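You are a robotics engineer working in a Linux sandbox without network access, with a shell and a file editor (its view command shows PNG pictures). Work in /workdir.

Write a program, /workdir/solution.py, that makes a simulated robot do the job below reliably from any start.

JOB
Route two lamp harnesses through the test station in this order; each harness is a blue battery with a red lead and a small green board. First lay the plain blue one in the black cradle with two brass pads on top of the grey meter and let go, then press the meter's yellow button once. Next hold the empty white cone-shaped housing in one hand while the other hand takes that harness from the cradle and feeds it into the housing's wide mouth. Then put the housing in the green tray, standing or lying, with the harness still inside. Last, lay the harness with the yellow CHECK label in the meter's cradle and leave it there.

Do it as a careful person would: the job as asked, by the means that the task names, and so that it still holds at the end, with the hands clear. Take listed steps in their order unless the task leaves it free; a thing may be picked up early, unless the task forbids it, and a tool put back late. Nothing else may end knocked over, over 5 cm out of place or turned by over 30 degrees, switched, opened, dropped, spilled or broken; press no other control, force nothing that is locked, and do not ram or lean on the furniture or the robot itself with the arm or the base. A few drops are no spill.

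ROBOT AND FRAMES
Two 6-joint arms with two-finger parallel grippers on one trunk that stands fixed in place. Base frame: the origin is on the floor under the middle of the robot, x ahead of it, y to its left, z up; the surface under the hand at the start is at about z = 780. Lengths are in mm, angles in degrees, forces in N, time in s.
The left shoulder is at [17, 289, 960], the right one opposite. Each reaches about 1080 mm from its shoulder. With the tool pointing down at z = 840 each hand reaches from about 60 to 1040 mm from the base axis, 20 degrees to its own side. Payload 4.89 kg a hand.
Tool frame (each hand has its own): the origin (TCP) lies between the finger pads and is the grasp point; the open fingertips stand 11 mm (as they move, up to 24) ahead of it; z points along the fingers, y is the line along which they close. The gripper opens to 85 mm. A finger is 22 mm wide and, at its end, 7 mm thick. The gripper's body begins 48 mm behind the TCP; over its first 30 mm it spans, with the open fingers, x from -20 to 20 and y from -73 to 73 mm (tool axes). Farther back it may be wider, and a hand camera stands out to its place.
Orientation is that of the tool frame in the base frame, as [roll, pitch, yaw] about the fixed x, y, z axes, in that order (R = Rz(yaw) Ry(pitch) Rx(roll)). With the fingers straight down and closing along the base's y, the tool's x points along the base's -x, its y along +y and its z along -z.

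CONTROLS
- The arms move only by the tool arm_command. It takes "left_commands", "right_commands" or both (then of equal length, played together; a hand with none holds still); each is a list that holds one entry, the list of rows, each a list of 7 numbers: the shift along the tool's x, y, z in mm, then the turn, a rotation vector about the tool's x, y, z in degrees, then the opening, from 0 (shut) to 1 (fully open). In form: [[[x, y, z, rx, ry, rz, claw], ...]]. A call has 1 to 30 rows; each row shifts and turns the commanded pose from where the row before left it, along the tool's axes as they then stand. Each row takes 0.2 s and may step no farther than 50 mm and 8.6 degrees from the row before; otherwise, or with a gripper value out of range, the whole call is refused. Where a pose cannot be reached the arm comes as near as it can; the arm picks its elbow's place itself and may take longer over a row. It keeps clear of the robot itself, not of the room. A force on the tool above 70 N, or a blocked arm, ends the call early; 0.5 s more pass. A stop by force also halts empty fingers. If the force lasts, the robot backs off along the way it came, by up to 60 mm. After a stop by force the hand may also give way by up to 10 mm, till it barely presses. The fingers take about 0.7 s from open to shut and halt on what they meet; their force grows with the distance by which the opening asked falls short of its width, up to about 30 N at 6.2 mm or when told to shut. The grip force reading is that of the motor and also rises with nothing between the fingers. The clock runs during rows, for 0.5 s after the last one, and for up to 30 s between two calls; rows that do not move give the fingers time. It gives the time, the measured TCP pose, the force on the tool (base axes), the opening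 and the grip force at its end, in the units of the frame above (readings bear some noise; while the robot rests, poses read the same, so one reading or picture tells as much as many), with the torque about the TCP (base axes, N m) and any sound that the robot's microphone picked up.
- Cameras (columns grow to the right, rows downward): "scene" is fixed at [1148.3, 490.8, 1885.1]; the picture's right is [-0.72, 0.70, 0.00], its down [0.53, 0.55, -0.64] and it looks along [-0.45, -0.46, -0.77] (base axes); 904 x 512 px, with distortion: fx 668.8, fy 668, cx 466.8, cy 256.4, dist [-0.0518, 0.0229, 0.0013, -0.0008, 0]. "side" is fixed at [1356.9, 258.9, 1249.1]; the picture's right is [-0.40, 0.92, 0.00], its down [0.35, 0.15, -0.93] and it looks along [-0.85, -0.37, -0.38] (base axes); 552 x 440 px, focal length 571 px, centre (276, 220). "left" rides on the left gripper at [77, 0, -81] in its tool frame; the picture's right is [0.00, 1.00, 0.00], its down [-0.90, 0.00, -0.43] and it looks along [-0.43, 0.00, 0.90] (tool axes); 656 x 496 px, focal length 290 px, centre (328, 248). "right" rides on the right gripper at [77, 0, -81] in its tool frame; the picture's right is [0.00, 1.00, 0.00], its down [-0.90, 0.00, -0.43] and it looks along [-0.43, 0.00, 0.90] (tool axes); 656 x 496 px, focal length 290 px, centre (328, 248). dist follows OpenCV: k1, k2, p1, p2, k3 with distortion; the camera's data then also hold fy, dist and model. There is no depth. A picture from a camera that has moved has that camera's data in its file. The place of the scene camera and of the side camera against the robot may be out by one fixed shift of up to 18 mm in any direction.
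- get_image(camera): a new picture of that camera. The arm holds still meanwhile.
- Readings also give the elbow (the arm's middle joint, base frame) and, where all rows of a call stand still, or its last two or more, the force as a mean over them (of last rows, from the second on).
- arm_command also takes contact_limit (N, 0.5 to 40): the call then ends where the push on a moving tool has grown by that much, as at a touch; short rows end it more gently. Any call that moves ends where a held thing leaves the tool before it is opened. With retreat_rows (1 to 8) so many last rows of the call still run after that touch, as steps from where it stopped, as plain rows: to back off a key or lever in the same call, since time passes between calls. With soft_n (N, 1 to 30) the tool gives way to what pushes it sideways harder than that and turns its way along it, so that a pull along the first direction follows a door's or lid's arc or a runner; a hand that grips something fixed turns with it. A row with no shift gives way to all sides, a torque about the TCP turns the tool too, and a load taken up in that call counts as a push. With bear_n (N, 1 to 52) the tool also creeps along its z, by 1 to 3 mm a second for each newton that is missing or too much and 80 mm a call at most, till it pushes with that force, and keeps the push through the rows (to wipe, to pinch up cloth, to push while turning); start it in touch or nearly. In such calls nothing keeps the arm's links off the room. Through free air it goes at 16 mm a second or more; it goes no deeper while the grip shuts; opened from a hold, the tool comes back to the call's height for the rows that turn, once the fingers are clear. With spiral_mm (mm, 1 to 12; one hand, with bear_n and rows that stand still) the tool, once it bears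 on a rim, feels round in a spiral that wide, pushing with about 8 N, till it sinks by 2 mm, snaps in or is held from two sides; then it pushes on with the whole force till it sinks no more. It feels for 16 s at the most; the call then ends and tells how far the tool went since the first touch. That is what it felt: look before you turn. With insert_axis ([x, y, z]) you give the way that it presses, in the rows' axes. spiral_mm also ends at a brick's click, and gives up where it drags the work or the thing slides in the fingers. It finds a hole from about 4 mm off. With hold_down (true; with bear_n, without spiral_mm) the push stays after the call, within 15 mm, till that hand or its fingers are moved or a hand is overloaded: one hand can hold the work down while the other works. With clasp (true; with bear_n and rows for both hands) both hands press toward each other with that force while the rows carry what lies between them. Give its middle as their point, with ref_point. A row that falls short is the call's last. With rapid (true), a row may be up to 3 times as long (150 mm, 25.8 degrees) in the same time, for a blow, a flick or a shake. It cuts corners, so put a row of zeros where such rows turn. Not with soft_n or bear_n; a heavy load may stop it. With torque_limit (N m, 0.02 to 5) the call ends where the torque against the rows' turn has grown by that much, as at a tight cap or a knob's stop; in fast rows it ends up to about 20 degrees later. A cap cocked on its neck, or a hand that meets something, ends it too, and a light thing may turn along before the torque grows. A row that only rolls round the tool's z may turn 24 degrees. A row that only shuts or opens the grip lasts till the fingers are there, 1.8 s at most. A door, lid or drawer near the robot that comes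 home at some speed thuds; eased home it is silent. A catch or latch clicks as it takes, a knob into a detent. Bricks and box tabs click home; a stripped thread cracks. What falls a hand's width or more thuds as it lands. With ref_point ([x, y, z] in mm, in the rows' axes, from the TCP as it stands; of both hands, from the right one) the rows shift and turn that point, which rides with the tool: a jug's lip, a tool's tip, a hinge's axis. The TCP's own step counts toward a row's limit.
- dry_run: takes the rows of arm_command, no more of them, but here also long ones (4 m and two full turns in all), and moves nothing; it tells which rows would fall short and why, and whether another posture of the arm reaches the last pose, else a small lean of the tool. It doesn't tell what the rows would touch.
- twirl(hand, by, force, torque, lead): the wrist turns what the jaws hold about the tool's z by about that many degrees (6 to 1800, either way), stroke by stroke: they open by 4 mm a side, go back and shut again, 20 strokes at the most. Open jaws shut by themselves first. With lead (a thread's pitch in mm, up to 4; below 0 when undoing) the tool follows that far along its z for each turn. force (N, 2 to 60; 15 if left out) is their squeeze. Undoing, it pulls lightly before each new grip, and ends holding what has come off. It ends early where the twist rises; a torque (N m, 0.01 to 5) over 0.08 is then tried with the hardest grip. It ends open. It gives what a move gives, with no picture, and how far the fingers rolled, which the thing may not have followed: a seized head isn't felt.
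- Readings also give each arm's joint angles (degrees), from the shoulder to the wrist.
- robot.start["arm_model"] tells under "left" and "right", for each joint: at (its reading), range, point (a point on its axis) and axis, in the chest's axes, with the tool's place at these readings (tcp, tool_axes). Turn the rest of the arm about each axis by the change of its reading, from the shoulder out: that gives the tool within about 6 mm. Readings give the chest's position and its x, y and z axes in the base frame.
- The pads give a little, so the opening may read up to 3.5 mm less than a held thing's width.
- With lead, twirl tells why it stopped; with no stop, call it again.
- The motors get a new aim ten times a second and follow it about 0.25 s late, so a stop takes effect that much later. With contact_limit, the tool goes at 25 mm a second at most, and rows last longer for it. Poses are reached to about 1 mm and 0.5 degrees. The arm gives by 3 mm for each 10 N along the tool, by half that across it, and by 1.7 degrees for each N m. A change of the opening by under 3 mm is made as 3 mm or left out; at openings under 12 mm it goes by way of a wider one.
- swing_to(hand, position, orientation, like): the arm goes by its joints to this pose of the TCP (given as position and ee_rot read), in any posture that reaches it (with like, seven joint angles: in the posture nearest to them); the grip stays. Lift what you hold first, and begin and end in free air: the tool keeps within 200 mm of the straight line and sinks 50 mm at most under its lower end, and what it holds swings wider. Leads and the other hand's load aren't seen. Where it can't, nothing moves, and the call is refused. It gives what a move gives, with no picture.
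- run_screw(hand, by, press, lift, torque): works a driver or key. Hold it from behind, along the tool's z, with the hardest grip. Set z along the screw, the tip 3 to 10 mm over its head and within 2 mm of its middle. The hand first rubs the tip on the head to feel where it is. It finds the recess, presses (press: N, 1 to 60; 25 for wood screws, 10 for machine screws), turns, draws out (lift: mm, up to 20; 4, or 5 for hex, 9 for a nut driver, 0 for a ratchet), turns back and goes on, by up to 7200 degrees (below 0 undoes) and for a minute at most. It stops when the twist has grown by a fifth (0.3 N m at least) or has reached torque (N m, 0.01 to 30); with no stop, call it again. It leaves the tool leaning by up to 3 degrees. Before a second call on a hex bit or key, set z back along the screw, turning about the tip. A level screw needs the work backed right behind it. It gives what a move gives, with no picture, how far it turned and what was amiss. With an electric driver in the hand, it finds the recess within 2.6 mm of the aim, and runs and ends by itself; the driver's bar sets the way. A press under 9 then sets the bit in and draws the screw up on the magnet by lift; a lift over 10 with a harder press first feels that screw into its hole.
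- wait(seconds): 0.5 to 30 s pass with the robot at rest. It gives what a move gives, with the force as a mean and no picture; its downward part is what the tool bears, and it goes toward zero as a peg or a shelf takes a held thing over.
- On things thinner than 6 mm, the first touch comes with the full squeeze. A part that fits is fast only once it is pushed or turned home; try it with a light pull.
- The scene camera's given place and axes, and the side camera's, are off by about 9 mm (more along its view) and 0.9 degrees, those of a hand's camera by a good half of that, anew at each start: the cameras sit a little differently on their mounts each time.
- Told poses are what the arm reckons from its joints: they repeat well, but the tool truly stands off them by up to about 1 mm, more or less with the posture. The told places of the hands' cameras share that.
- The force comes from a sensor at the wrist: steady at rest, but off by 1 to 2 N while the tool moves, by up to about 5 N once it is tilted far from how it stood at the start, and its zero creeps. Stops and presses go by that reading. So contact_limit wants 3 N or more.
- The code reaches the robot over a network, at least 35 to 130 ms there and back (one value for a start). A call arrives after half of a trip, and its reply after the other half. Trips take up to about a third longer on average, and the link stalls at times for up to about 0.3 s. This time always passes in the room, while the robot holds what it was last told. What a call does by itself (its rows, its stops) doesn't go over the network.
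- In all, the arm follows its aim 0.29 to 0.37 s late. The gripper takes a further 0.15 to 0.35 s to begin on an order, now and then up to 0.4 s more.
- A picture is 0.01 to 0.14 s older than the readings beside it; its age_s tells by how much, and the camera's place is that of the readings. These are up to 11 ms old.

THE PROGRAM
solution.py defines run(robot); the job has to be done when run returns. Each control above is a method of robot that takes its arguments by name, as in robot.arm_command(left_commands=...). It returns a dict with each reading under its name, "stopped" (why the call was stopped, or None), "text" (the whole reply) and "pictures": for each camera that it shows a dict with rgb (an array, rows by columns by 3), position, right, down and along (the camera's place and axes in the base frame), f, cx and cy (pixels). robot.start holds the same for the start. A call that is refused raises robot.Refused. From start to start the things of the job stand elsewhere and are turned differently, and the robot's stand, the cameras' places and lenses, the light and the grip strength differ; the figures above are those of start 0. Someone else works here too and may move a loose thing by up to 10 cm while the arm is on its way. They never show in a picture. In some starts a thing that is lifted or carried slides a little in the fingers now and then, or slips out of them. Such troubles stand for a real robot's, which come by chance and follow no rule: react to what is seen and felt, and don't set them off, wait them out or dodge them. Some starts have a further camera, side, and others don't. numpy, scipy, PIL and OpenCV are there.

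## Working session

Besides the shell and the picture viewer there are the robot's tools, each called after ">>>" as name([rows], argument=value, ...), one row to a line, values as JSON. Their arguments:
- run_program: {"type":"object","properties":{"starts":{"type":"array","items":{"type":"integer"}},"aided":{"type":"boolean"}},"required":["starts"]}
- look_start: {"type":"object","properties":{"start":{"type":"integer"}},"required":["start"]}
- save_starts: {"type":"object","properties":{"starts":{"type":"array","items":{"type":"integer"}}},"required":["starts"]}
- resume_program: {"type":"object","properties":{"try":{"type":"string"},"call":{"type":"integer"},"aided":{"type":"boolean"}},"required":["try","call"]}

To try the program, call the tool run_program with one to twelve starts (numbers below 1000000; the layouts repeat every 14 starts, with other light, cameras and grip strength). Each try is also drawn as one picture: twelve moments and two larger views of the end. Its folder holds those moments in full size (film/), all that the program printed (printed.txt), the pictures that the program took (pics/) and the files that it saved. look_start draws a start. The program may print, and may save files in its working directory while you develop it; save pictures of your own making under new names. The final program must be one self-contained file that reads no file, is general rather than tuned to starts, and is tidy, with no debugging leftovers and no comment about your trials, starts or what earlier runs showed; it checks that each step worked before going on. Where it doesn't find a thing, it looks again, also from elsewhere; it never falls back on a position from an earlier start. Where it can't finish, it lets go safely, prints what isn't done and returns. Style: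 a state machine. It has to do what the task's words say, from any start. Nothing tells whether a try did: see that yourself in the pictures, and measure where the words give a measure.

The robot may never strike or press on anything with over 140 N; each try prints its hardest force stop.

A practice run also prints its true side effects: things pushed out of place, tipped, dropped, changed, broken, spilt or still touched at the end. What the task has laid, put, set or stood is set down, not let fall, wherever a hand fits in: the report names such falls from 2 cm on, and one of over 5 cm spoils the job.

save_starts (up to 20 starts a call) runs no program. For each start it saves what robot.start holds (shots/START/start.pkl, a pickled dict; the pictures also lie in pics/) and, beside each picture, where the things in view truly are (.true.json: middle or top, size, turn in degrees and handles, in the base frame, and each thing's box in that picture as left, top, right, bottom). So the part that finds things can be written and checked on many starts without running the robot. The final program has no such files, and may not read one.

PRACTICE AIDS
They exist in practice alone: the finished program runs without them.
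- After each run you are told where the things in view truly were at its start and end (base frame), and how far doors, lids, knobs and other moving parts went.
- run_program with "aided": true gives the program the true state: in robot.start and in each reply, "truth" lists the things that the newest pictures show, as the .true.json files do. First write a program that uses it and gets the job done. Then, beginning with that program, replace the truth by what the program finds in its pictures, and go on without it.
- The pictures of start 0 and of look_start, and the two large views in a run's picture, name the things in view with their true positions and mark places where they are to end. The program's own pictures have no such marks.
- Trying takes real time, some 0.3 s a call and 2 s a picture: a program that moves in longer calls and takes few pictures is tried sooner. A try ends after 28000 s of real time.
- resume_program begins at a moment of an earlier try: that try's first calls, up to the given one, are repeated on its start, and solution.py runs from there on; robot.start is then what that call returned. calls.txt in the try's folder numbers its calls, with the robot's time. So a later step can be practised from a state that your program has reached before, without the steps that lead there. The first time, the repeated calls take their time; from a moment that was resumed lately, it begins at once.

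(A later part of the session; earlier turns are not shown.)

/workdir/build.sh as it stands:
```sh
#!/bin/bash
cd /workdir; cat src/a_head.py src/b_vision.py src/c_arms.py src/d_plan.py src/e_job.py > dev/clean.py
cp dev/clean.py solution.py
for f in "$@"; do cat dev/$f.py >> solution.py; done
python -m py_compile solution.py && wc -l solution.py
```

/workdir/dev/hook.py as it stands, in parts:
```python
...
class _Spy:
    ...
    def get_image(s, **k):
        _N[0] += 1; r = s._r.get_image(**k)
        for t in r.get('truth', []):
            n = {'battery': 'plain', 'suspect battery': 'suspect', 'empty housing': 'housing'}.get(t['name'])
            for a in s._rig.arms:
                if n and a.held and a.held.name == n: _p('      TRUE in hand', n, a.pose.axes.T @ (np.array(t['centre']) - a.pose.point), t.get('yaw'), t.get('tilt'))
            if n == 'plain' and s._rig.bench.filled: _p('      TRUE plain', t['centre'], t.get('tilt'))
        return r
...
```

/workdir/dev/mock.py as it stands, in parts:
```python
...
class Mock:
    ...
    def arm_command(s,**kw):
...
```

View /workdir/v/a.png

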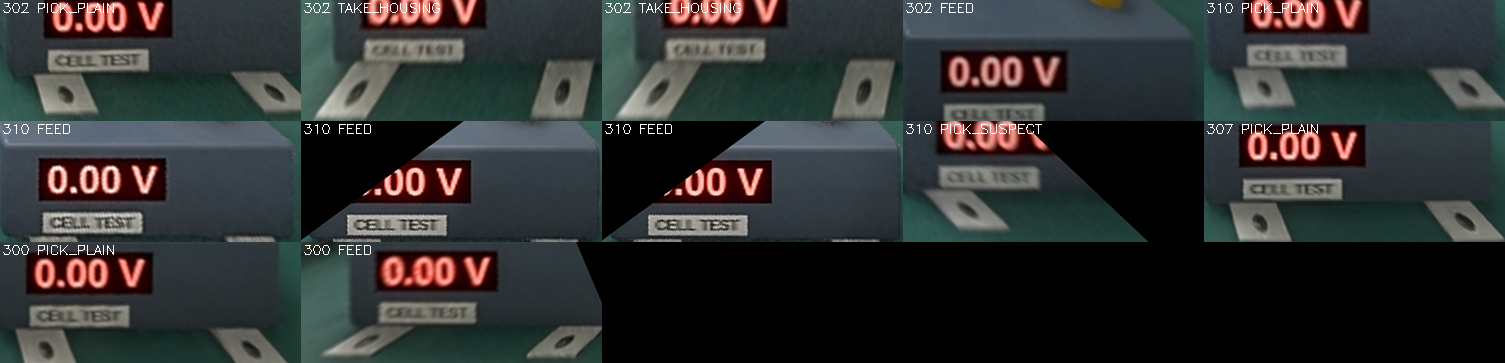

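```bash
cd /workdir; grep -n 'heard' runs/015_start310/log.txt | cut -c1-200; sed -n 18,36p runs/015_start310/calls.txt; cat > solution.py <<'E'
import cv2
def run(robot):
    print(robot.start['text'][:1500])
    r = robot.arm_command(left_commands=[[[-10, -10, 10, 0, -2.5, 0, 1]] * 12])
    p = robot.get_image(camera='left')['pictures']['left']
    cv2.imwrite('held.png', p['rgb'][:, :, ::-1])
E
```

```text
39:  feel right {'contact_limit': 8.0} at [930.1 -67.8 861.2] goal [930.1 -68.1 858.3] F [-2.  -1.   5.9] None ['heard: click'] 77.3
18 46.4 s arm_command
19 50.6 s arm_command
20 50.7 s get_image
21 52.2 s arm_command
22 55.4 s arm_command
23 58.0 s arm_command
24 59.0 s arm_command
25 60.9 s arm_command
26 62.5 s arm_command
27 64.7 s arm_command
28 64.8 s get_image
29 66.4 s arm_command
30 66.5 s get_image
31 69.4 s arm_command
32 70.7 s arm_command
33 74.3 s arm_command
34 77.3 s arm_command
35 78.9 s arm_command
36 79.9 s arm_command
```

>>> resume_program(try="015_start310", call=34)

```text
start 310: the program ran to its end; ended at 81 s after 2 calls; force stops 0; side effects: meter button is still touched; picture: runs/017_start310/film.png
truly, at the start (base frame, mm): battery middle [738.0, 100.0, 789.0], turned -90.0 degrees; meter cradle top [1005.0, -20.0, 836.0], turned -90.0 degrees; yellow test button middle [932.0, -65.0, 835.0], slid to -0.0 (shut 0.0, open 4.0); empty housing middle [811.0, -79.0, 816.0], turned -180.0 degrees; green pass tray top [518.0, -40.0, 784.0], turned 41.0 degrees; suspect battery middle [738.0, 220.0, 789.0], turned -90.0 degrees; driver board middle [718.0, 191.0, 782.0], turned to -0.0 degrees (shut 0.0, open 170.0); green pass tray middle [518.0, -40.0, 805.0], turned 41.0 degrees; driver board middle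 [720.0, 77.0, 782.0], turned to -0.0 degrees (shut 0.0, open 170.0)
truly, at the end (base frame, mm): battery middle [1006.0, -19.0, 845.0], turned -40.0 degrees; meter cradle top [1005.0, -20.0, 836.0], turned -90.0 degrees; yellow test button middle [932.0, -65.0, 831.0], slid to 4.0 (shut 0.0, open 4.0); empty housing middle [811.0, -79.0, 816.0], turned -180.0 degrees; green pass tray top [518.0, -40.0, 784.0], turned 41.0 degrees; suspect battery middle [738.0, 220.0, 789.0], turned -90.0 degrees; battery lead middle [984.0, -59.0, 843.0], turned to 0.0 degrees (shut 0.0, open 110.0); battery lead middle [985.0, -50.0, 844.0], turned to 0.0 degrees (shut 0.0, open 110.0); battery lead middle [989.0, -65.0, 841.0], turned to -0.0 degrees (shut 0.0, open 110.0); battery lead middle [997.0, -63.0, 840.0], turned to -0.2 degrees (shut 0.0, open 110.0); driver board middle [1012.0, -48.0, 837.0], turned to -0.2 degrees (shut 0.0, open 170.0); battery lead middle [698.0, 196.0, 785.0], turned to 0.0 degrees (shut 0.0, open 110.0); driver board middle [718.0, 191.0, 782.0], turned to -0.0 degrees (shut 0.0, open 170.0); battery lead middle [691.0, 202.0, 786.0], turned to -0.0 degrees (shut 0.0, open 110.0); battery lead middle [701.0, 216.0, 789.0], turned to 0.0 degrees (shut 0.0, open 110.0); battery lead middle [693.0, 212.0, 787.0], turned to 0.0 degrees (shut 0.0, open 110.0)
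truly, parts that move: yellow test button slides from 0 (shut) to 4 (open) mm: -0 at the start, -0 to 4 on the way, 4 at the end; driver board turns from 0 (shut) to 170 (open) degrees: -0 at the start, -0 to -0 on the way, -0 at the end; driver board turns from 0 (shut) to 170 (open) degrees: -0 at the start, -0 to -0 on the way, -0 at the end; tester mains switch turns from -24 (shut) to 24 (open) degrees: -24 at the start, -24 to -24 on the way, -24 at the end; driver board turns from 0 (shut) to 170 (open) degrees: -0 at the start, -0 to -0 on the way, -0 at the end; driver board turns from 0 (shut) to 170 (open) degrees: -0 at the start, -0 to -0 on the way, -0 at the end; driver board turns from 0 (shut) to 170 (open) degrees: -0.1 at the start, -0.1 to -0.1 on the way, -0.1 at the end; red air valve lever turns from 0 (shut) to 90 (open) degrees: 0 at the start, 0 to 0 on the way, 0 at the end
time_s: 77.3
left_position: [585.1, 252.2, 1109.7]
left_ee_rot: [180.0, 0.0, -180.0]
left_force: [0.0, 0.4, 0.8]
left_moment: [-0.05, 0.01, 0.01]
left_finger_gap: 85.2
left_grip_force: 0.0
left_joint angles: [3.6, 5.9, 0.0, 88.6, 94.6, 90.0, 3.6]
left_elbow: [103.1, 409.8, 1383.2]
right_position: [930.1, -67.6, 861.1]
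right_ee_rot: [179.8, -35.2, 60.4]
right_force: [-2.0, -1.0, 5.9]
right_moment: [0.06, -0.05, -0.06]
right_finger_gap: 0.0
right_grip_force: 21.6
right_joint angles: [6.9, 60.2, 0.0, 52.5, 135.7, 62.5, 132.2]
right_elbow: [425.1, -369.0, 1171.1]
right joints allow a turn about the tool's z of: [40.0, -300.0]
chest position: [-0.2, 0.1, 960.0]
chest axes: [[1.0, 0.0, 0.0002], [0.0, 1.0, 0.0], [-0.0002, 0.0, 1.0]]
heard: click
```

```bash
cd /workdir; ./build.sh hook; ls runs/017_start310; cp runs/017_start310/held.png v/a.png
```

```text
1638 solution.py
calls.txt
film
film.png
held.png
pics
printed.txt
solution.py
```

View /workdir/v/a.png

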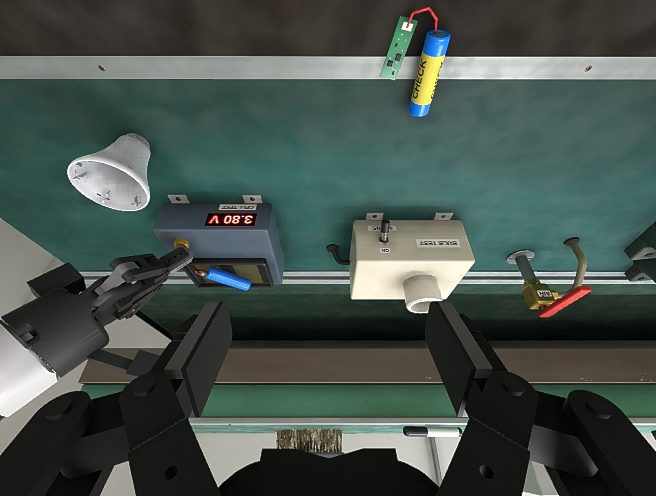

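```bash
cd /workdir; ls; wc -l src/*.py; cat build.sh; cat src/a_head.py
```

```text
__pycache__
build.sh
crop.py
dev
pics
runs
sheet.py
shots
show_truth.py
solution.py
src
start0
v
  306 src/a_head.py
  349 src/b_vision.py
  132 src/c_arms.py
  261 src/d_plan.py
  519 src/e_job.py
 1567 total
#!/bin/bash
cd /workdir; cat src/a_head.py src/b_vision.py src/c_arms.py src/d_plan.py src/e_job.py > dev/clean.py
cp dev/clean.py solution.py
for f in "$@"; do cat dev/$f.py >> solution.py; done
python -m py_compile solution.py && wc -l solution.py
"""Route two lamp harnesses through the test station.

One hand, the feeder, lays the plain harness in the meter's cradle, presses the
button, takes the harness again and feeds it into the housing, which the other
hand, the holder, holds by its rim and then stands in the tray.  Last, the
harness with the CHECK label is laid in the cradle.

The parts of this file: geometry, the things, seeing, the arms, planning, the
robot, and the state machine.  Lengths are in mm, angles in degrees and forces
in N, in the robot's base frame unless tool axes are named.
"""
from dataclasses import dataclass, replace
from enum import Enum, auto
from functools import cached_property, lru_cache, partial
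from itertools import product

import cv2
import numpy as np
from scipy.ndimage import map_coordinates
from scipy.optimize import minimize
from scipy.spatial.distance import cdist
from scipy.spatial.transform import Rotation

UP = np.array([0.0, 0.0, 1.0])
CLOSING = np.array([0.0, 1.0, 0.0])     # the line along which the fingers close, in tool axes

# Sizes of the things.  Heights are above the bench.
BENCH = 780.0
CELL_RADIUS, CELL_HALF = 9.0, 32.5
BOARD_ENDS, BOARD_OUTER, BOARD_TOP, LEAD_REACH = (-41.0, 5.0), 31.0, 3.7, 51.0
HOUSING_PROFILE = ((0, 33.8), (6, 32.0), (24, 22.5), (60, 16.0), (72, 12.5))    # depth, radius
HOUSING_HALF, RIM_RADIUS, LYING_SLOPE = 36.0, 33.8, 16.3
TRAY_HALF, TRAY_HEIGHT, TRAY_FLOOR = (120.0, 85.0), 50.0, 4.0
TESTER_HALF, TESTER_HEIGHT, SOCKET_HEIGHT = (80.0, 60.0), 70.0, 115.0
# The meter's frame lies in the middle of the cradle, with x pointing away from the button.
METER_MIDDLE, METER_HALF, METER_HEIGHT = (-28.0, 0.0), (76.0, 73.0), 52.0
CRADLE_HALF, CRADLE_FLOOR, CRADLE_RIM = (34.0, 59.0), 56.0, 66.0
PAD_HALF, PAD_OFFSET = (32.0, 19.0), 29.0
BUTTON_PLACE, BUTTON_RADIUS, BUTTON_TOP = (-73.0, -45.0), 9.5, 59.3

# The hand.
OPEN = 85.0
FINGER_HALF, FINGER_THICK, FINGER_LONG = 11.0, 7.0, 36.6


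# ---------------------------------------------------------------- geometry

def unit(v):
    v = np.asarray(v, float)
    return v / np.linalg.norm(v)


def heading(azimuth, rise=0.0):
    """The unit vector at that azimuth, raised by `rise` above level."""
    a, r = np.radians(azimuth), np.radians(rise)
    return np.array([np.cos(a) * np.cos(r), np.sin(a) * np.cos(r), np.sin(r)])


def azimuth_of(v):
    return float(np.degrees(np.arctan2(v[1], v[0])))


def turn(axis, degrees):
    return Rotation.from_rotvec(np.asarray(axis, float) * np.radians(degrees)).as_matrix()


def frame(z, x):
    """The frame with that z axis whose x axis is as near to `x` as can be."""
    z = unit(z)
    x = unit(x - z * (x @ z))
    return np.column_stack([x, np.cross(z, x), z])


def leaning(azimuth, tilt):
    """Tool axes that point down, swung out by `tilt` toward the azimuth, camera uppermost."""
    return frame(heading(azimuth, tilt - 90), heading(azimuth, tilt))


def at_height(xy, height):
    return np.array([xy[0], xy[1], BENCH + height])


def fingertip(gap):
    """How far the fingertips stand ahead of the TCP at that opening."""
    return float(np.interp(gap, [0, 20, 35, 60, 85], [24.0, 23.7, 22.5, 18.5, 11.0]))


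def lowest_corner(gap):
    """The corner of the fingertips that is lowest when the tool leans, in tool axes."""
    return np.array([-FINGER_HALF, 0, fingertip(gap)])


def rings(origin, axis, profile, n=16):
    """Points of a body of revolution; the profile lists (distance along the axis, radius)."""
    axes = frame(axis, np.eye(3)[np.abs(axis).argmin()])
    a = np.linspace(0, 2 * np.pi, n, endpoint=False)
    circle = np.outer(np.cos(a), axes[:, 0]) + np.outer(np.sin(a), axes[:, 1])
    return np.vstack([origin + d * axis + r * circle for d, r in profile])


def beads(origin, axis, profile):
    """Spheres (x, y, z, radius) strung along an axis; the profile lists (distance, radius)."""
    return np.array([[*(origin + d * axis), r] for d, r in profile])


def rectangle(centre, yaw, half):
    x, y = heading(yaw) * half[0], heading(yaw + 90) * half[1]
    return centre + np.array([x + y, x - y, -x - y, -x + y])


@dataclass(frozen=True)
class Pose:
    point: np.ndarray
    axes: np.ndarray

    @classmethod
    def bringing(cls, held, thing, across):
        """The tool pose that puts what is held (in tool axes) where `thing` is, closing along `across`."""
        axes = frame(thing.axis, across) @ frame(held.axis, CLOSING).T
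        return cls(thing.centre - axes @ held.centre, axes)

    def shifted(self, shift):
        return Pose(self.point + shift, self.axes)

    def raised(self, height):
        return self.shifted(height * UP)

    def carry(self, held):
        """Where something given in tool axes is."""
        return replace(held, centre=self.point + self.axes @ held.centre, axis=self.axes @ held.axis)

    def step_to(self, other):
        """The shift and the turn to the other pose, in tool axes."""
        return (self.axes.T @ (other.point - self.point),
                Rotation.from_matrix(self.axes.T @ other.axes).as_rotvec(degrees=True))

    def strides_to(self, other, shift=35.0, swing=7.5):
        """How many steps of that size away the other pose is."""
        way, spin = self.step_to(other)
        return max(np.linalg.norm(way) / shift, np.linalg.norm(spin) / swing)

    def line_to(self, other, shift=35.0):
        """The poses on the straight way to the other pose, one for each row."""
        count, spin = int(np.ceil(self.strides_to(other, shift))), self.step_to(other)[1]
        return [Pose(self.point + (other.point - self.point) * k / count, self.axes @ turn(spin, k / count))
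                for k in range(1, count + 1)]


# ---------------------------------------------------------------- the things

@dataclass(frozen=True)
class Harness:
    centre: np.ndarray          # of the battery
    axis: np.ndarray            # from the lead end to the free end
    name: str                   # "plain", or "suspect" with the label
    side: float = 1.0           # +1 with the board to the right of the axis, -1 to its left
    spread: float = BOARD_OUTER  # how far the board stands out from the axis

    colours = ("blue", "yellow")
    grip = 0.0                  # the opening to ask for
    gaps = (13.0, 22.0)         # the openings at which fingers hold it
    shows_tilt = True           # to the camera of the hand that holds it

    def parts(self):
        return [rings(self.centre, self.axis, [(-CELL_HALF, CELL_RADIUS), (CELL_HALF, CELL_RADIUS)])]

    def spheres(self):
        return beads(self.centre, self.axis, [(-24, 30), (8, 11), (25, 11)])

    def corners(self):
        """The corners of the battery, and those of board and lead, as the harness lies."""
        across = self.side * unit(np.cross(self.axis, UP))
        cell = product((-CELL_HALF, CELL_HALF), (-CELL_RADIUS, CELL_RADIUS))
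        board = [(u, self.spread) for u in BOARD_ENDS] + [(-LEAD_REACH, 13.0)]
        return [np.array([self.centre + u * self.axis + v * across for u, v in part]) for part in (cell, board)]

    def box(self):
        return Box(self.centre, azimuth_of(self.axis), (CELL_HALF, CELL_RADIUS), self.centre[2] - BENCH + CELL_RADIUS)


@dataclass(frozen=True)
class Housing:
    centre: np.ndarray
    axis: np.ndarray            # out of the mouth

    name = "housing"
    colours = ("white", "not green")    # its inside is dark when it lies, but shows against the tray
    grip = 59.5                 # the thin rim would not stand the full squeeze
    gaps = (60.8, 72.0)
    shows_tilt = False

    @classmethod
    def standing(cls, xy, floor):
        return cls(at_height(xy, floor + HOUSING_HALF), UP)

    @classmethod
    def lying(cls, xy, yaw, floor):
        axis = heading(yaw, LYING_SLOPE)
        return cls(at_height(xy, floor + RIM_RADIUS * np.hypot(*axis[:2]) - HOUSING_HALF * axis[2]), axis)

    @property
    def mouth(self):
        return self.centre + HOUSING_HALF * self.axis

    def parts(self):
        return [rings(self.mouth, -self.axis, piece, 24) for piece in (HOUSING_PROFILE[:3], HOUSING_PROFILE[2:])]

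    def spheres(self):
        return beads(self.mouth, -self.axis, [(6, 33), (35, 21), (58, 16)])

    def box(self):
        half = (RIM_RADIUS + 12 * (1 - abs(self.axis[2])), RIM_RADIUS)
        return Box(self.centre, azimuth_of(self.axis), half, np.vstack(self.parts())[:, 2].max() - BENCH)


@dataclass(frozen=True)
class Box:
    """Something upright and rectangular on the bench."""
    centre: np.ndarray
    yaw: float
    half: tuple
    height: float

    def place(self, xy, height):
        return at_height(self.centre + xy[0] * heading(self.yaw) + xy[1] * heading(self.yaw + 90), height)

    def slack(self, points):
        """By how much the points lie within the box, seen from above."""
        local = (points - self.centre) @ np.column_stack([heading(self.yaw), heading(self.yaw + 90)])
        return float(np.min(self.half - np.abs(local)))

    def parts(self):
        return [np.vstack([rectangle(at_height(self.centre, h), self.yaw, self.half) for h in (0, self.height)])]

    def walls(self, thickness):
        x, y = self.half
        sides = [((s * (x + thickness / 2), 0), (thickness / 2, y + thickness)) for s in (-1, 1)]
        sides += [((0, s * (y + thickness / 2)), (x + thickness, thickness / 2)) for s in (-1, 1)]
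        return [Box(self.place(xy, 0), self.yaw, half, self.height) for xy, half in sides]


@dataclass(frozen=True)
class Meter:
    cradle: Box
    button: np.ndarray          # the middle of its top

    @classmethod
    def at(cls, x, y, yaw):
        cradle = Box(at_height((x, y), CRADLE_FLOOR), yaw, CRADLE_HALF, CRADLE_RIM)
        return cls(cradle, cradle.place(BUTTON_PLACE, BUTTON_TOP))

    @property
    def centre(self):
        return self.cradle.centre

    @property
    def body(self):
        return Box(self.cradle.place(METER_MIDDLE, 0), self.cradle.yaw, METER_HALF, METER_HEIGHT)

    def parts(self):
        pads = [rectangle(self.cradle.place((0, s * PAD_OFFSET), CRADLE_FLOOR), self.cradle.yaw, PAD_HALF)
                for s in (-1, 1)]
        return pads + [rings(self.button, -UP, [(0, BUTTON_RADIUS), (BUTTON_TOP - METER_HEIGHT, BUTTON_RADIUS)])]


class Bench(dict):
    """What is known to stand or lie on the bench, by name."""

    filled = False              # whether the housing, wherever it is, has the harness in it

    def tops(self):
        """The raised surfaces on which something may rest, highest first, with their heights."""
        tops = [(self["tester"], TESTER_HEIGHT)] if "tester" in self else []
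        if "meter" in self:
            tops += [(self["meter"].cradle, CRADLE_FLOOR), (self["meter"].body, METER_HEIGHT)]
        return tops + ([(self["tray"], TRAY_FLOOR)] if "tray" in self else [])

    def floor_under(self, point):
        return next((height for box, height in self.tops() if box.slack(point) > 0), 0.0)

    def rest(self, view, point, lift):
        """Where something seen at `point` is, if that point of it is `lift` above its support."""
        for box, height in self.tops():
            spot = view.slide(point, BENCH + height + lift)
            if box.slack(spot) > 0:
                return spot
        return view.slide(point, BENCH + lift)

    def boxes(self, without=()):
        boxes = []
        for name, thing in self.items():
            if name in without:
                continue
            if name == "meter":
                button = Box(thing.button, 0, (BUTTON_RADIUS, BUTTON_RADIUS), BUTTON_TOP)
                boxes += [thing.body, button, *thing.cradle.walls(5)]
            elif name == "tester":
                x, y = TESTER_HALF
                socket = replace(thing, half=(x - 25, y - 30), height=SOCKET_HEIGHT)
                switch = replace(thing, half=(x, y + 28), height=48)
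                boxes += [thing, socket, switch]
            elif name == "tray":
                boxes += replace(thing, half=(TRAY_HALF[0] - 6, TRAY_HALF[1] - 6)).walls(6)
            else:
                boxes.append(thing.box())
        return boxes
```

```bash
cd /workdir; cat src/b_vision.py
```

```text
# ---------------------------------------------------------------- seeing

MAT_LEVEL = 42.0


def ramp(x, low, high):
    return np.clip((x - low) / (high - low), 0, 1).astype(np.float32)


def sample(image, pixels):
    return map_coordinates(image, [pixels[..., 1] - 0.5, pixels[..., 0] - 0.5], order=1, mode="nearest")


def climb(score, start, steps, tolerance=0.02):
    """Maximise the score near `start`; return the best parameters and their score."""
    start, steps = np.asarray(start, float), np.asarray(steps, float)
    simplex = np.vstack([np.zeros(len(start)), np.eye(len(start))])
    best = minimize(lambda x: -score(start + x * steps), simplex[0], method="Nelder-Mead",
                    options={"initial_simplex": simplex, "xatol": tolerance, "fatol": 1e-3})
    return start + best.x * steps, -best.fun


class Camera:
    """What stays the same from picture to picture: colour cast and mounting error."""

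    def __init__(self, picture):
        self.error = np.zeros(6)    # shift and turn, in the camera's own axes
        self.gains = np.ones(3, np.float32)
        view = View(picture, self)
        pixels = view.project(np.array([at_height(xy, 0) for xy in product(range(340, 620, 7), range(-280, 400, 7))]))
        pixels = pixels[view.shows(pixels)].astype(int)
        if len(pixels) > 100:       # the dark mat in front of the robot serves as a grey card
            logs = np.log(cv2.blur(picture["rgb"], (5, 5))[pixels[:, 1], pixels[:, 0]] + 1.0)
            tints, grey = logs - logs.mean(1, keepdims=True), np.zeros(3)
            for radius in (0.3, 0.2, 0.15, 0.1):
                distance = np.linalg.norm(tints - grey, axis=1)
                near = distance <= max(radius, np.percentile(distance, 10))
                grey = np.median(tints[near], axis=0)
            self.gains = (MAT_LEVEL / np.exp(grey + np.median(logs[near].mean(1)))).astype(np.float32)

    def calibrate(self, picture, tool):
        """Find the mounting error from the edges of the open fingers; tell whether they matched."""
        y, tip = OPEN / 2, fingertip(OPEN)
        rear, inner, outer = tip - FINGER_LONG, y + 1.6, y + 6.7
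        # from, to, number of points, the way to the brighter side, whether that side is sure
        edges = [((11, inner, rear + 1), (11, inner, tip - 3), 12, (0, 1, 0), True),
                 ((11, outer, rear + 1), (11, outer, tip - 12), 10, (0, -1, 0), True),
                 ((6.6, inner + 1, rear), (6.6, outer - 1, rear), 6, (1, 0, 0), True),
                 ((8, y, tip), (-8, y, tip), 6, (0, 0, -1), False),
                 ((-11, y, tip - 4), (-11, y, rear + 3), 8, (1, 0, 0), False),
                 ((9.3, y + 1, tip - 0.8), (9.3, outer - 1, tip - 0.8), 6, (-1, 0, -1), False)]
        marks, sure = [], []
        for (start, end, n, inward, known), mirror in product(edges, ([1, 1, 1], [1, -1, 1])):
            for point in np.linspace(start, end, n):
                marks.append(np.array([point, point + unit(np.subtract(end, start)), point + inward]) * mirror)
                sure.append(known)
        marks, sure = tool.point + np.array(marks) @ tool.axes.T, np.array(sure)
        view = View(picture, self)
        light = np.log(picture["rgb"].mean(2).astype(np.float32) + 10)
        smooth = {blur: cv2.GaussianBlur(light, (0, 0), blur) for blur in (2.0, 1.0)}

        def match(error, blur):
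            view.mount(error)
            on, along, inward = np.moveaxis(view.project(marks), 1, 0)
            normal = (along - on)[:, ::-1] * [1, -1]
            normal *= (blur * np.sign(np.sum(normal * (inward - on), 1)) / np.linalg.norm(normal, axis=1))[:, None]
            step = sample(smooth[blur], on + normal) - sample(smooth[blur], on - normal)
            step = np.where(sure, step, np.abs(step))
            return np.mean(step / (np.abs(step) + 0.4)) - 0.002 * error[3:] @ error[3:]

        grid = np.arange(-12, 12.1, 1.5)
        error = max((np.array([*shift, 0, 0, 0]) for shift in product(grid, grid, np.arange(-18, 18.1, 3))),
                    key=lambda e: match(e, 2.0))
        for blur in (2.0, 1.0):
            error, quality = climb(lambda e: match(e, blur), error, [0.5] * 6, 0.04)
        if quality > 0.36:
            self.error = error
        return quality > 0.36


class View:
    """One picture, with its projection and maps (0 to 1) of the colours that matter."""

    def __init__(self, picture, camera, spheres=()):
        self.picture, self.camera = picture, camera
        self.size = np.array(picture["rgb"].shape[1::-1])
        self.focal = np.array([picture["f"], picture.get("fy", picture["f"])], float)
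        self.middle = np.array([picture["cx"], picture["cy"]], float)
        self.mount(camera.error)
        self.hidden = np.zeros(self.size[::-1], np.uint8)
        for *centre, radius in spheres:
            depth, pixel = (centre - self.position) @ self.axes[2], self.project(np.array(centre))
            if depth > radius + 5 and np.abs(pixel).max() < 3000:
                cv2.circle(self.hidden, tuple(map(int, pixel)), int(max(radius, 3) * self.focal[0] / depth), 1, -1)

    def unmasked(self):
        return View(self.picture, self.camera)

    def mount(self, error):
        told = np.array([self.picture[k] for k in ("right", "down", "along")], float)
        self.position = np.asarray(self.picture["position"], float) + error[:3] @ told
        self.axes = turn(error[3:], 1).T @ told

    def project(self, points):
        d = (points - self.position) @ self.axes.T
        flat = d[..., :2] / np.maximum(d[..., 2:], 1.0)
        if self.picture.get("dist") is not None:
            k1, k2, p1, p2, k3 = self.picture["dist"]
            x, y = flat[..., 0], flat[..., 1]
            r = np.minimum(x * x + y * y, 1.2)
            bend = 1 + r * (k1 + r * (k2 + r * k3))
            flat = np.stack([x * bend + 2 * p1 * x * y + p2 * (r + 2 * x * x),
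                             y * bend + 2 * p2 * x * y + p1 * (r + 2 * y * y)], -1)
        return flat * self.focal + self.middle

    def slide(self, point, z):
        """The place at height z on the line of sight through `point`."""
        ray = point - self.position
        return self.position + ray * (z - self.position[2]) / ray[2]

    def scale(self, point):
        """Pixels for each mm at that place."""
        return self.focal[0] / max((point - self.position) @ self.axes[2], 20.0)

    def shows(self, pixels):
        inside = np.all((pixels > 1) & (pixels < self.size - 1), -1)
        index = np.clip(pixels, 0, self.size - 1).astype(int)
        return inside & (self.hidden[index[..., 1], index[..., 0]] == 0)

    def frames(self, point, radius):
        """Whether all that lies within the radius of the point is in the picture."""
        return bool(np.all(np.abs(self.project(point) - self.size / 2) < self.size / 2 - radius * self.scale(point)))

    def share(self, colour, points):
        """How much of that colour lies on the points, counting hidden points as none."""
        pixels = self.project(points)
        return float(np.mean(sample(self.colours[colour], pixels) * self.shows(pixels)))

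    @cached_property
    def colours(self):
        rgb = cv2.GaussianBlur(self.picture["rgb"].astype(np.float32), (0, 0), 0.7) * self.camera.gains
        light = rgb[..., 1]
        red, blue = (np.log((rgb[..., k] + 4) / (light + 4)) for k in (0, 2))
        yellow = ramp(-blue, 0.15, 0.4) * ramp(red, -0.28, -0.12) * ramp(light, 30, 50)
        green = ramp(-blue, 0.1, 0.26) * ramp(-red, 0.25, 0.45) * ramp(light, 25, 45)
        return {"blue": ramp(blue - red, 0.5, 0.95) * ramp(blue, 0.15, 0.35),
                "yellow": yellow,
                "brass": np.maximum(yellow, ramp(light, 170, 210) * ramp(-blue, -0.04, 0.06)),
                "red": ramp(red, 0.1, 0.7) * ramp(blue, -0.4, -0.25),
                "redness": ramp(red, -1, 1),
                "green": green,
                "not green": 1 - green,
                "white": ramp(-np.hypot(red + 0.07, blue - 0.1), -0.17, -0.08) * ramp(light, 50, 85),
                "beige": ramp(-np.hypot(red + 0.04, blue + 0.02), -0.22, -0.12) * ramp(light, 55, 90)}

    def outline(self, parts, band):
        """Pairs of pixels just inside and outside the outline of these convex parts, and their weights."""
        sides, hulls = [], []
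        for part in parts:
            hull = cv2.convexHull(self.project(part).astype(np.float32))[:, 0].astype(float)
            edge = np.roll(hull, -1, 0) - hull
            length = np.linalg.norm(edge, axis=1) + 1e-9
            normal = edge[:, ::-1] * [1, -1] / length[:, None]
            ends = np.cumsum(length)
            walk = (np.arange(48) + 0.5) / 48 * ends[-1]
            k = np.searchsorted(ends, walk)
            points = hull[k] + edge[k] * (1 - (ends[k] - walk) / length[k])[:, None]
            sides.append((points - band * normal[k], points + band * normal[k], np.full(48, ends[-1])))
            hulls.append((normal, np.sum(normal * hull, 1)))
        inner, outer, weight = (np.concatenate(s) for s in zip(*sides))
        for normal, offset in hulls:
            weight = weight * ((outer @ normal.T - offset).max(1) > 0)
        return inner, outer, weight / max(weight.sum(), 1e-9)

    def contrast(self, parts, colours, band, shifts=np.zeros(2), least_seen=0.6):
        """How well the outline of the parts, shifted by so many pixels, follows the edges of the colours."""
        inner, outer, weight = self.outline(parts, band)
        inner, outer = inner + shifts[..., None, :], outer + shifts[..., None, :]
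        step = np.max([sample(self.colours[c], inner) - sample(self.colours[c], outer) for c in colours], 0)
        seen = weight * (self.shows(inner) & self.shows(outer))
        return np.sum(step * seen, -1) / np.maximum(seen.sum(-1), least_seen)

    def agreement(self, parts, colours, bands):
        return np.mean([self.contrast(parts, colours, max(band, 1.5)) for band in bands])

    def fit(self, model, spot, yaws, reach, colours):
        """Fit model(x, y, yaw) to the picture within `reach` of the spot; return it and its quality, up to 1."""
        stride, centre = reach / 5, model(*spot[:2], 0).centre
        band = max(stride * self.scale(centre), 1.5)
        line = np.linspace(-reach, reach, 11)
        offsets = np.array([(x, y, 0) for x, y in product(line, line)])
        shifts = self.project(centre + offsets) - self.project(centre)
        scores = np.array([self.contrast(model(*spot[:2], yaw).parts(), colours, band, shifts) for yaw in yaws])
        k, n = np.unravel_index(scores.argmax(), scores.shape)
        best, quality = np.array([*(spot + offsets[n])[:2], yaws[k]]), scores[k, n]
        for bands, step in (([band, band / 1.7, band / 3], 1 / 2), ([band / 3], 1 / 6)):
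            if quality > 0.3:
                best, quality = climb(lambda x: self.agreement(model(*x).parts(), colours, bands),
                                      best, np.array([stride, stride, 10]) * step, 0.1)
        return model(*best), float(quality)

    def spots(self, colours, height, inner, outer, near, count):
        """Places at that height where a patch of the colours, about `inner` wide, stands alone."""
        cell = inner / 4
        middle, reach = (np.array([680.0, 0.0]), 520.0) if near is None else (near[:2], 170.0)
        line = np.arange(-reach - outer, reach + outer, cell)
        grid = np.stack(np.broadcast_arrays(middle[0] + line[:, None], middle[1] + line, BENCH + height), -1)
        pixels = self.project(grid)
        paint = np.max([sample(self.colours[c], pixels) for c in colours], 0) * self.shows(pixels)
        answer = cv2.blur(paint, (5, 5)) - cv2.blur(paint, (int(outer / cell) | 1,) * 2)
        answer[np.abs(grid[..., :2] - middle).max(-1) > reach] = 0
        found = []
        while len(found) < count and answer.max() > 0.12:
            spot = grid[np.unravel_index(answer.argmax(), answer.shape)]
            found.append(spot)
            answer[np.linalg.norm(grid - spot, axis=-1) < outer / 3] = 0
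        return found


def first(items):
    """The first item that is not None, or None."""
    return next((item for item in items if item is not None), None)


def ranked(fits, least):
    """The fitted things of at least that quality, best first."""
    return [thing for thing, quality in sorted(fits, key=lambda fit: -fit[1]) if quality > least]


def fit_boxes(view, near, half, height, colour):
    return [view.fit(lambda x, y, yaw: Box(at_height((x, y), 0), yaw, half, height),
                     spot, range(0, 180, 10), 0.75 * half[0], [colour])
            for spot in view.spots([colour], height / 2, 2 * half[1], 4.5 * half[0], near, 4)]


def find_tray(view, bench, near):
    """The tray; it takes three corners in view to tell its length from its width."""
    return first(tray for tray in ranked(fit_boxes(view, near, TRAY_HALF, TRAY_HEIGHT, "green"), 0.8)
                 if view.shows(view.project(tray.parts()[0][4:])).sum() >= 3)


def find_tester(view, bench, near):
    """The bulb tester, an obstacle; the floor has its colour too, so it counts only beside the meter."""
    return first(box for box in ranked(fit_boxes(view, near, TESTER_HALF, TESTER_HEIGHT, "beige"), 0.63)
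                 if "meter" in bench and np.linalg.norm(box.centre - bench["meter"].centre) < 400)


def find_meter(view, bench, near):
    fits = [view.fit(Meter.at, spot, range(-180, 180, 10), 30, ["brass"])
            for spot in view.spots(["brass"], CRADLE_FLOOR, 80, 200, near, 5)]
    for meter in ranked(fits, 0.5):
        if view.share("yellow", meter.button[None]) > 0.5:
            button, _ = climb(lambda xy: view.contrast(replace(meter, button=at_height(xy, BUTTON_TOP)).parts()[2:],
                                                       ["yellow"], 2.0), meter.button[:2], (1, 1))
            return replace(meter, button=at_height(button, BUTTON_TOP))
    return None


def find_housing(view, bench, near):
    """The housing, standing or lying; it is taken to be as it was unless the other clearly fits better."""
    fits, slope = [], bench["housing"].axis[2] if "housing" in bench else 1.0
    spots = [bench.rest(view, spot, 45) for spot in view.spots(["white"], 45, 45, 130, near, 20 if near is None else 5)]
    for spot in spots if near is None else [near, *spots]:
        floor = bench.floor_under(spot)
        colours = Housing.colours if floor == TRAY_FLOOR else ["white"]
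        for model, yaws in ((lambda x, y, yaw: Housing.standing((x, y), floor), [0]),
                            (lambda x, y, yaw: Housing.lying((x, y), yaw, floor), range(0, 360, 15))):
            housing, quality = view.fit(model, spot, yaws, 28, colours)
            fits.append((housing, quality - 0.12 * (abs(housing.axis[2] - slope) > 0.4)))
    return first(housing for housing in ranked(fits, 0.46) if view.frames(housing.centre, 55))


def find_harness(name, view, bench, near):
    fits = []
    for spot in view.spots(["blue"], CELL_RADIUS, 14, 75, near, 8):
        spot = bench.rest(view, spot, CELL_RADIUS)
        fits.append(view.fit(lambda x, y, yaw: Harness(np.array([x, y, spot[2]]), heading(yaw), name),
                             spot, range(0, 180, 12), 27, Harness.colours))
    wanted, unwanted = Harness.colours if name == "plain" else Harness.colours[::-1]
    for harness in ranked(fits, 0.42):
        ends, waist = (rings(harness.centre, harness.axis, [(d, 7) for d in stations])
                       for stations in ((-27, -25, 25, 27), range(-14, 15, 2)))
        if min(view.share("blue", ends), view.share(wanted, waist)) > 0.35 and view.share(unwanted, waist) < 0.25:
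            harness = with_lead(view, harness)
            if harness:
                return harness
    return None


def with_lead(view, harness):
    """Tell the ends of a lying battery apart by the red lead, and see where its board is."""
    across = np.cross(harness.axis, UP)
    u, v = np.meshgrid(np.arange(-55.0, 55.1), np.arange(-55.0, 55.1))
    pixels = view.project(harness.centre + u[..., None] * harness.axis + v[..., None] * across - 4 * UP)
    red, redness, green = (sample(view.colours[c], pixels) for c in ("red", "redness", "green"))
    # With its dark side up, the lead is only a thin line that is redder than what lies around it.
    line = ramp(cv2.morphologyEx(redness, cv2.MORPH_TOPHAT, np.ones((7, 7))), 0.08, 0.25)
    lead = np.maximum(red, line) * view.shows(pixels) * (np.abs(u) > CELL_HALF + 1) * (np.abs(v) < 32)
    balance = np.sum(lead * np.sign(u))
    if abs(balance) < 4 + 0.3 * lead.sum():
        return None
    end = np.sign(balance)
    side = np.sign(np.sum(lead * (u * end > 0) * v)) or 1.0
    board = (v * side)[(green * view.shows(pixels) > 0.5) & (v * side > CELL_RADIUS)]
    spread = np.percentile(board, 98) if 150 < board.size < 1000 else BOARD_OUTER
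    return replace(harness, axis=-end * harness.axis, side=-end * side, spread=float(spread))


FINDERS = {"meter": find_meter, "tester": find_tester, "tray": find_tray, "housing": find_housing,
           "plain": partial(find_harness, "plain"), "suspect": partial(find_harness, "suspect")}
LOOSE = ("tray", "housing", "plain", "suspect")


def find_held(views, tool, held, gap):
    """How a held thing sits now (in tool axes), or None if it is not to be seen between the fingers.

    The hand's own view shows a shift well but a tilt poorly, so small slides are taken as likelier.
    """
    views = [view.unmasked() for view in views]     # its outline runs right along the fingers
    squeeze, pads = np.array([1, gap / np.ptp(np.vstack(held.parts())[:, 1]), 1]), np.array([0, 0, 8.0])

    def slid(x):
        spin = turn(CLOSING, x[3] * held.shows_tilt)
        return replace(held, centre=pads + spin @ (held.centre - pads) + x[:3] * [1, 0, 1], axis=spin @ held.axis)

    def score(band, x):
        parts = [tool.point + (part * squeeze + x[1] * CLOSING) @ tool.axes.T for part in slid(x).parts()]
        contrast = np.mean([view.contrast(parts, held.colours, band, least_seen=0.3) for view in views])
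        return contrast - 0.01 * np.linalg.norm(x / [3, 2, 3, 2])

    shifts, tilts = range(-15, 16, 5), range(-60, 61, 10) if held.shows_tilt else [0]
    slide = max(np.array(list(product(shifts, [0], shifts, tilts)), float), key=partial(score, 6.0))
    for band in (5.0, 2.0):
        slide, quality = climb(partial(score, band), slide, np.array([0.6, 0.2, 0.6, 1.0]) * band, 0.05)
    unmoved = max(score(2.0, np.array([*error, 0])) for error in product(range(-3, 4), range(-2, 3), range(-3, 4)))
    if quality < 0.25:
        return None
    return slid(slide) if quality > unmoved + 0.1 else held


def shows_harness_in(view, housing):
    inside = rings(housing.mouth, -housing.axis, product((0, 15, 30), (4, 10, 16, 22)))
    return view.unmasked().share("blue", inside) > 0.04


def shows_tray(view, tray):
    """Whether the tray is still in that place, as far as the hand over it lets that be seen."""
    return view.contrast(tray.parts(), ["green"], 15 * view.scale(tray.centre), least_seen=0.15) > 0.82
```

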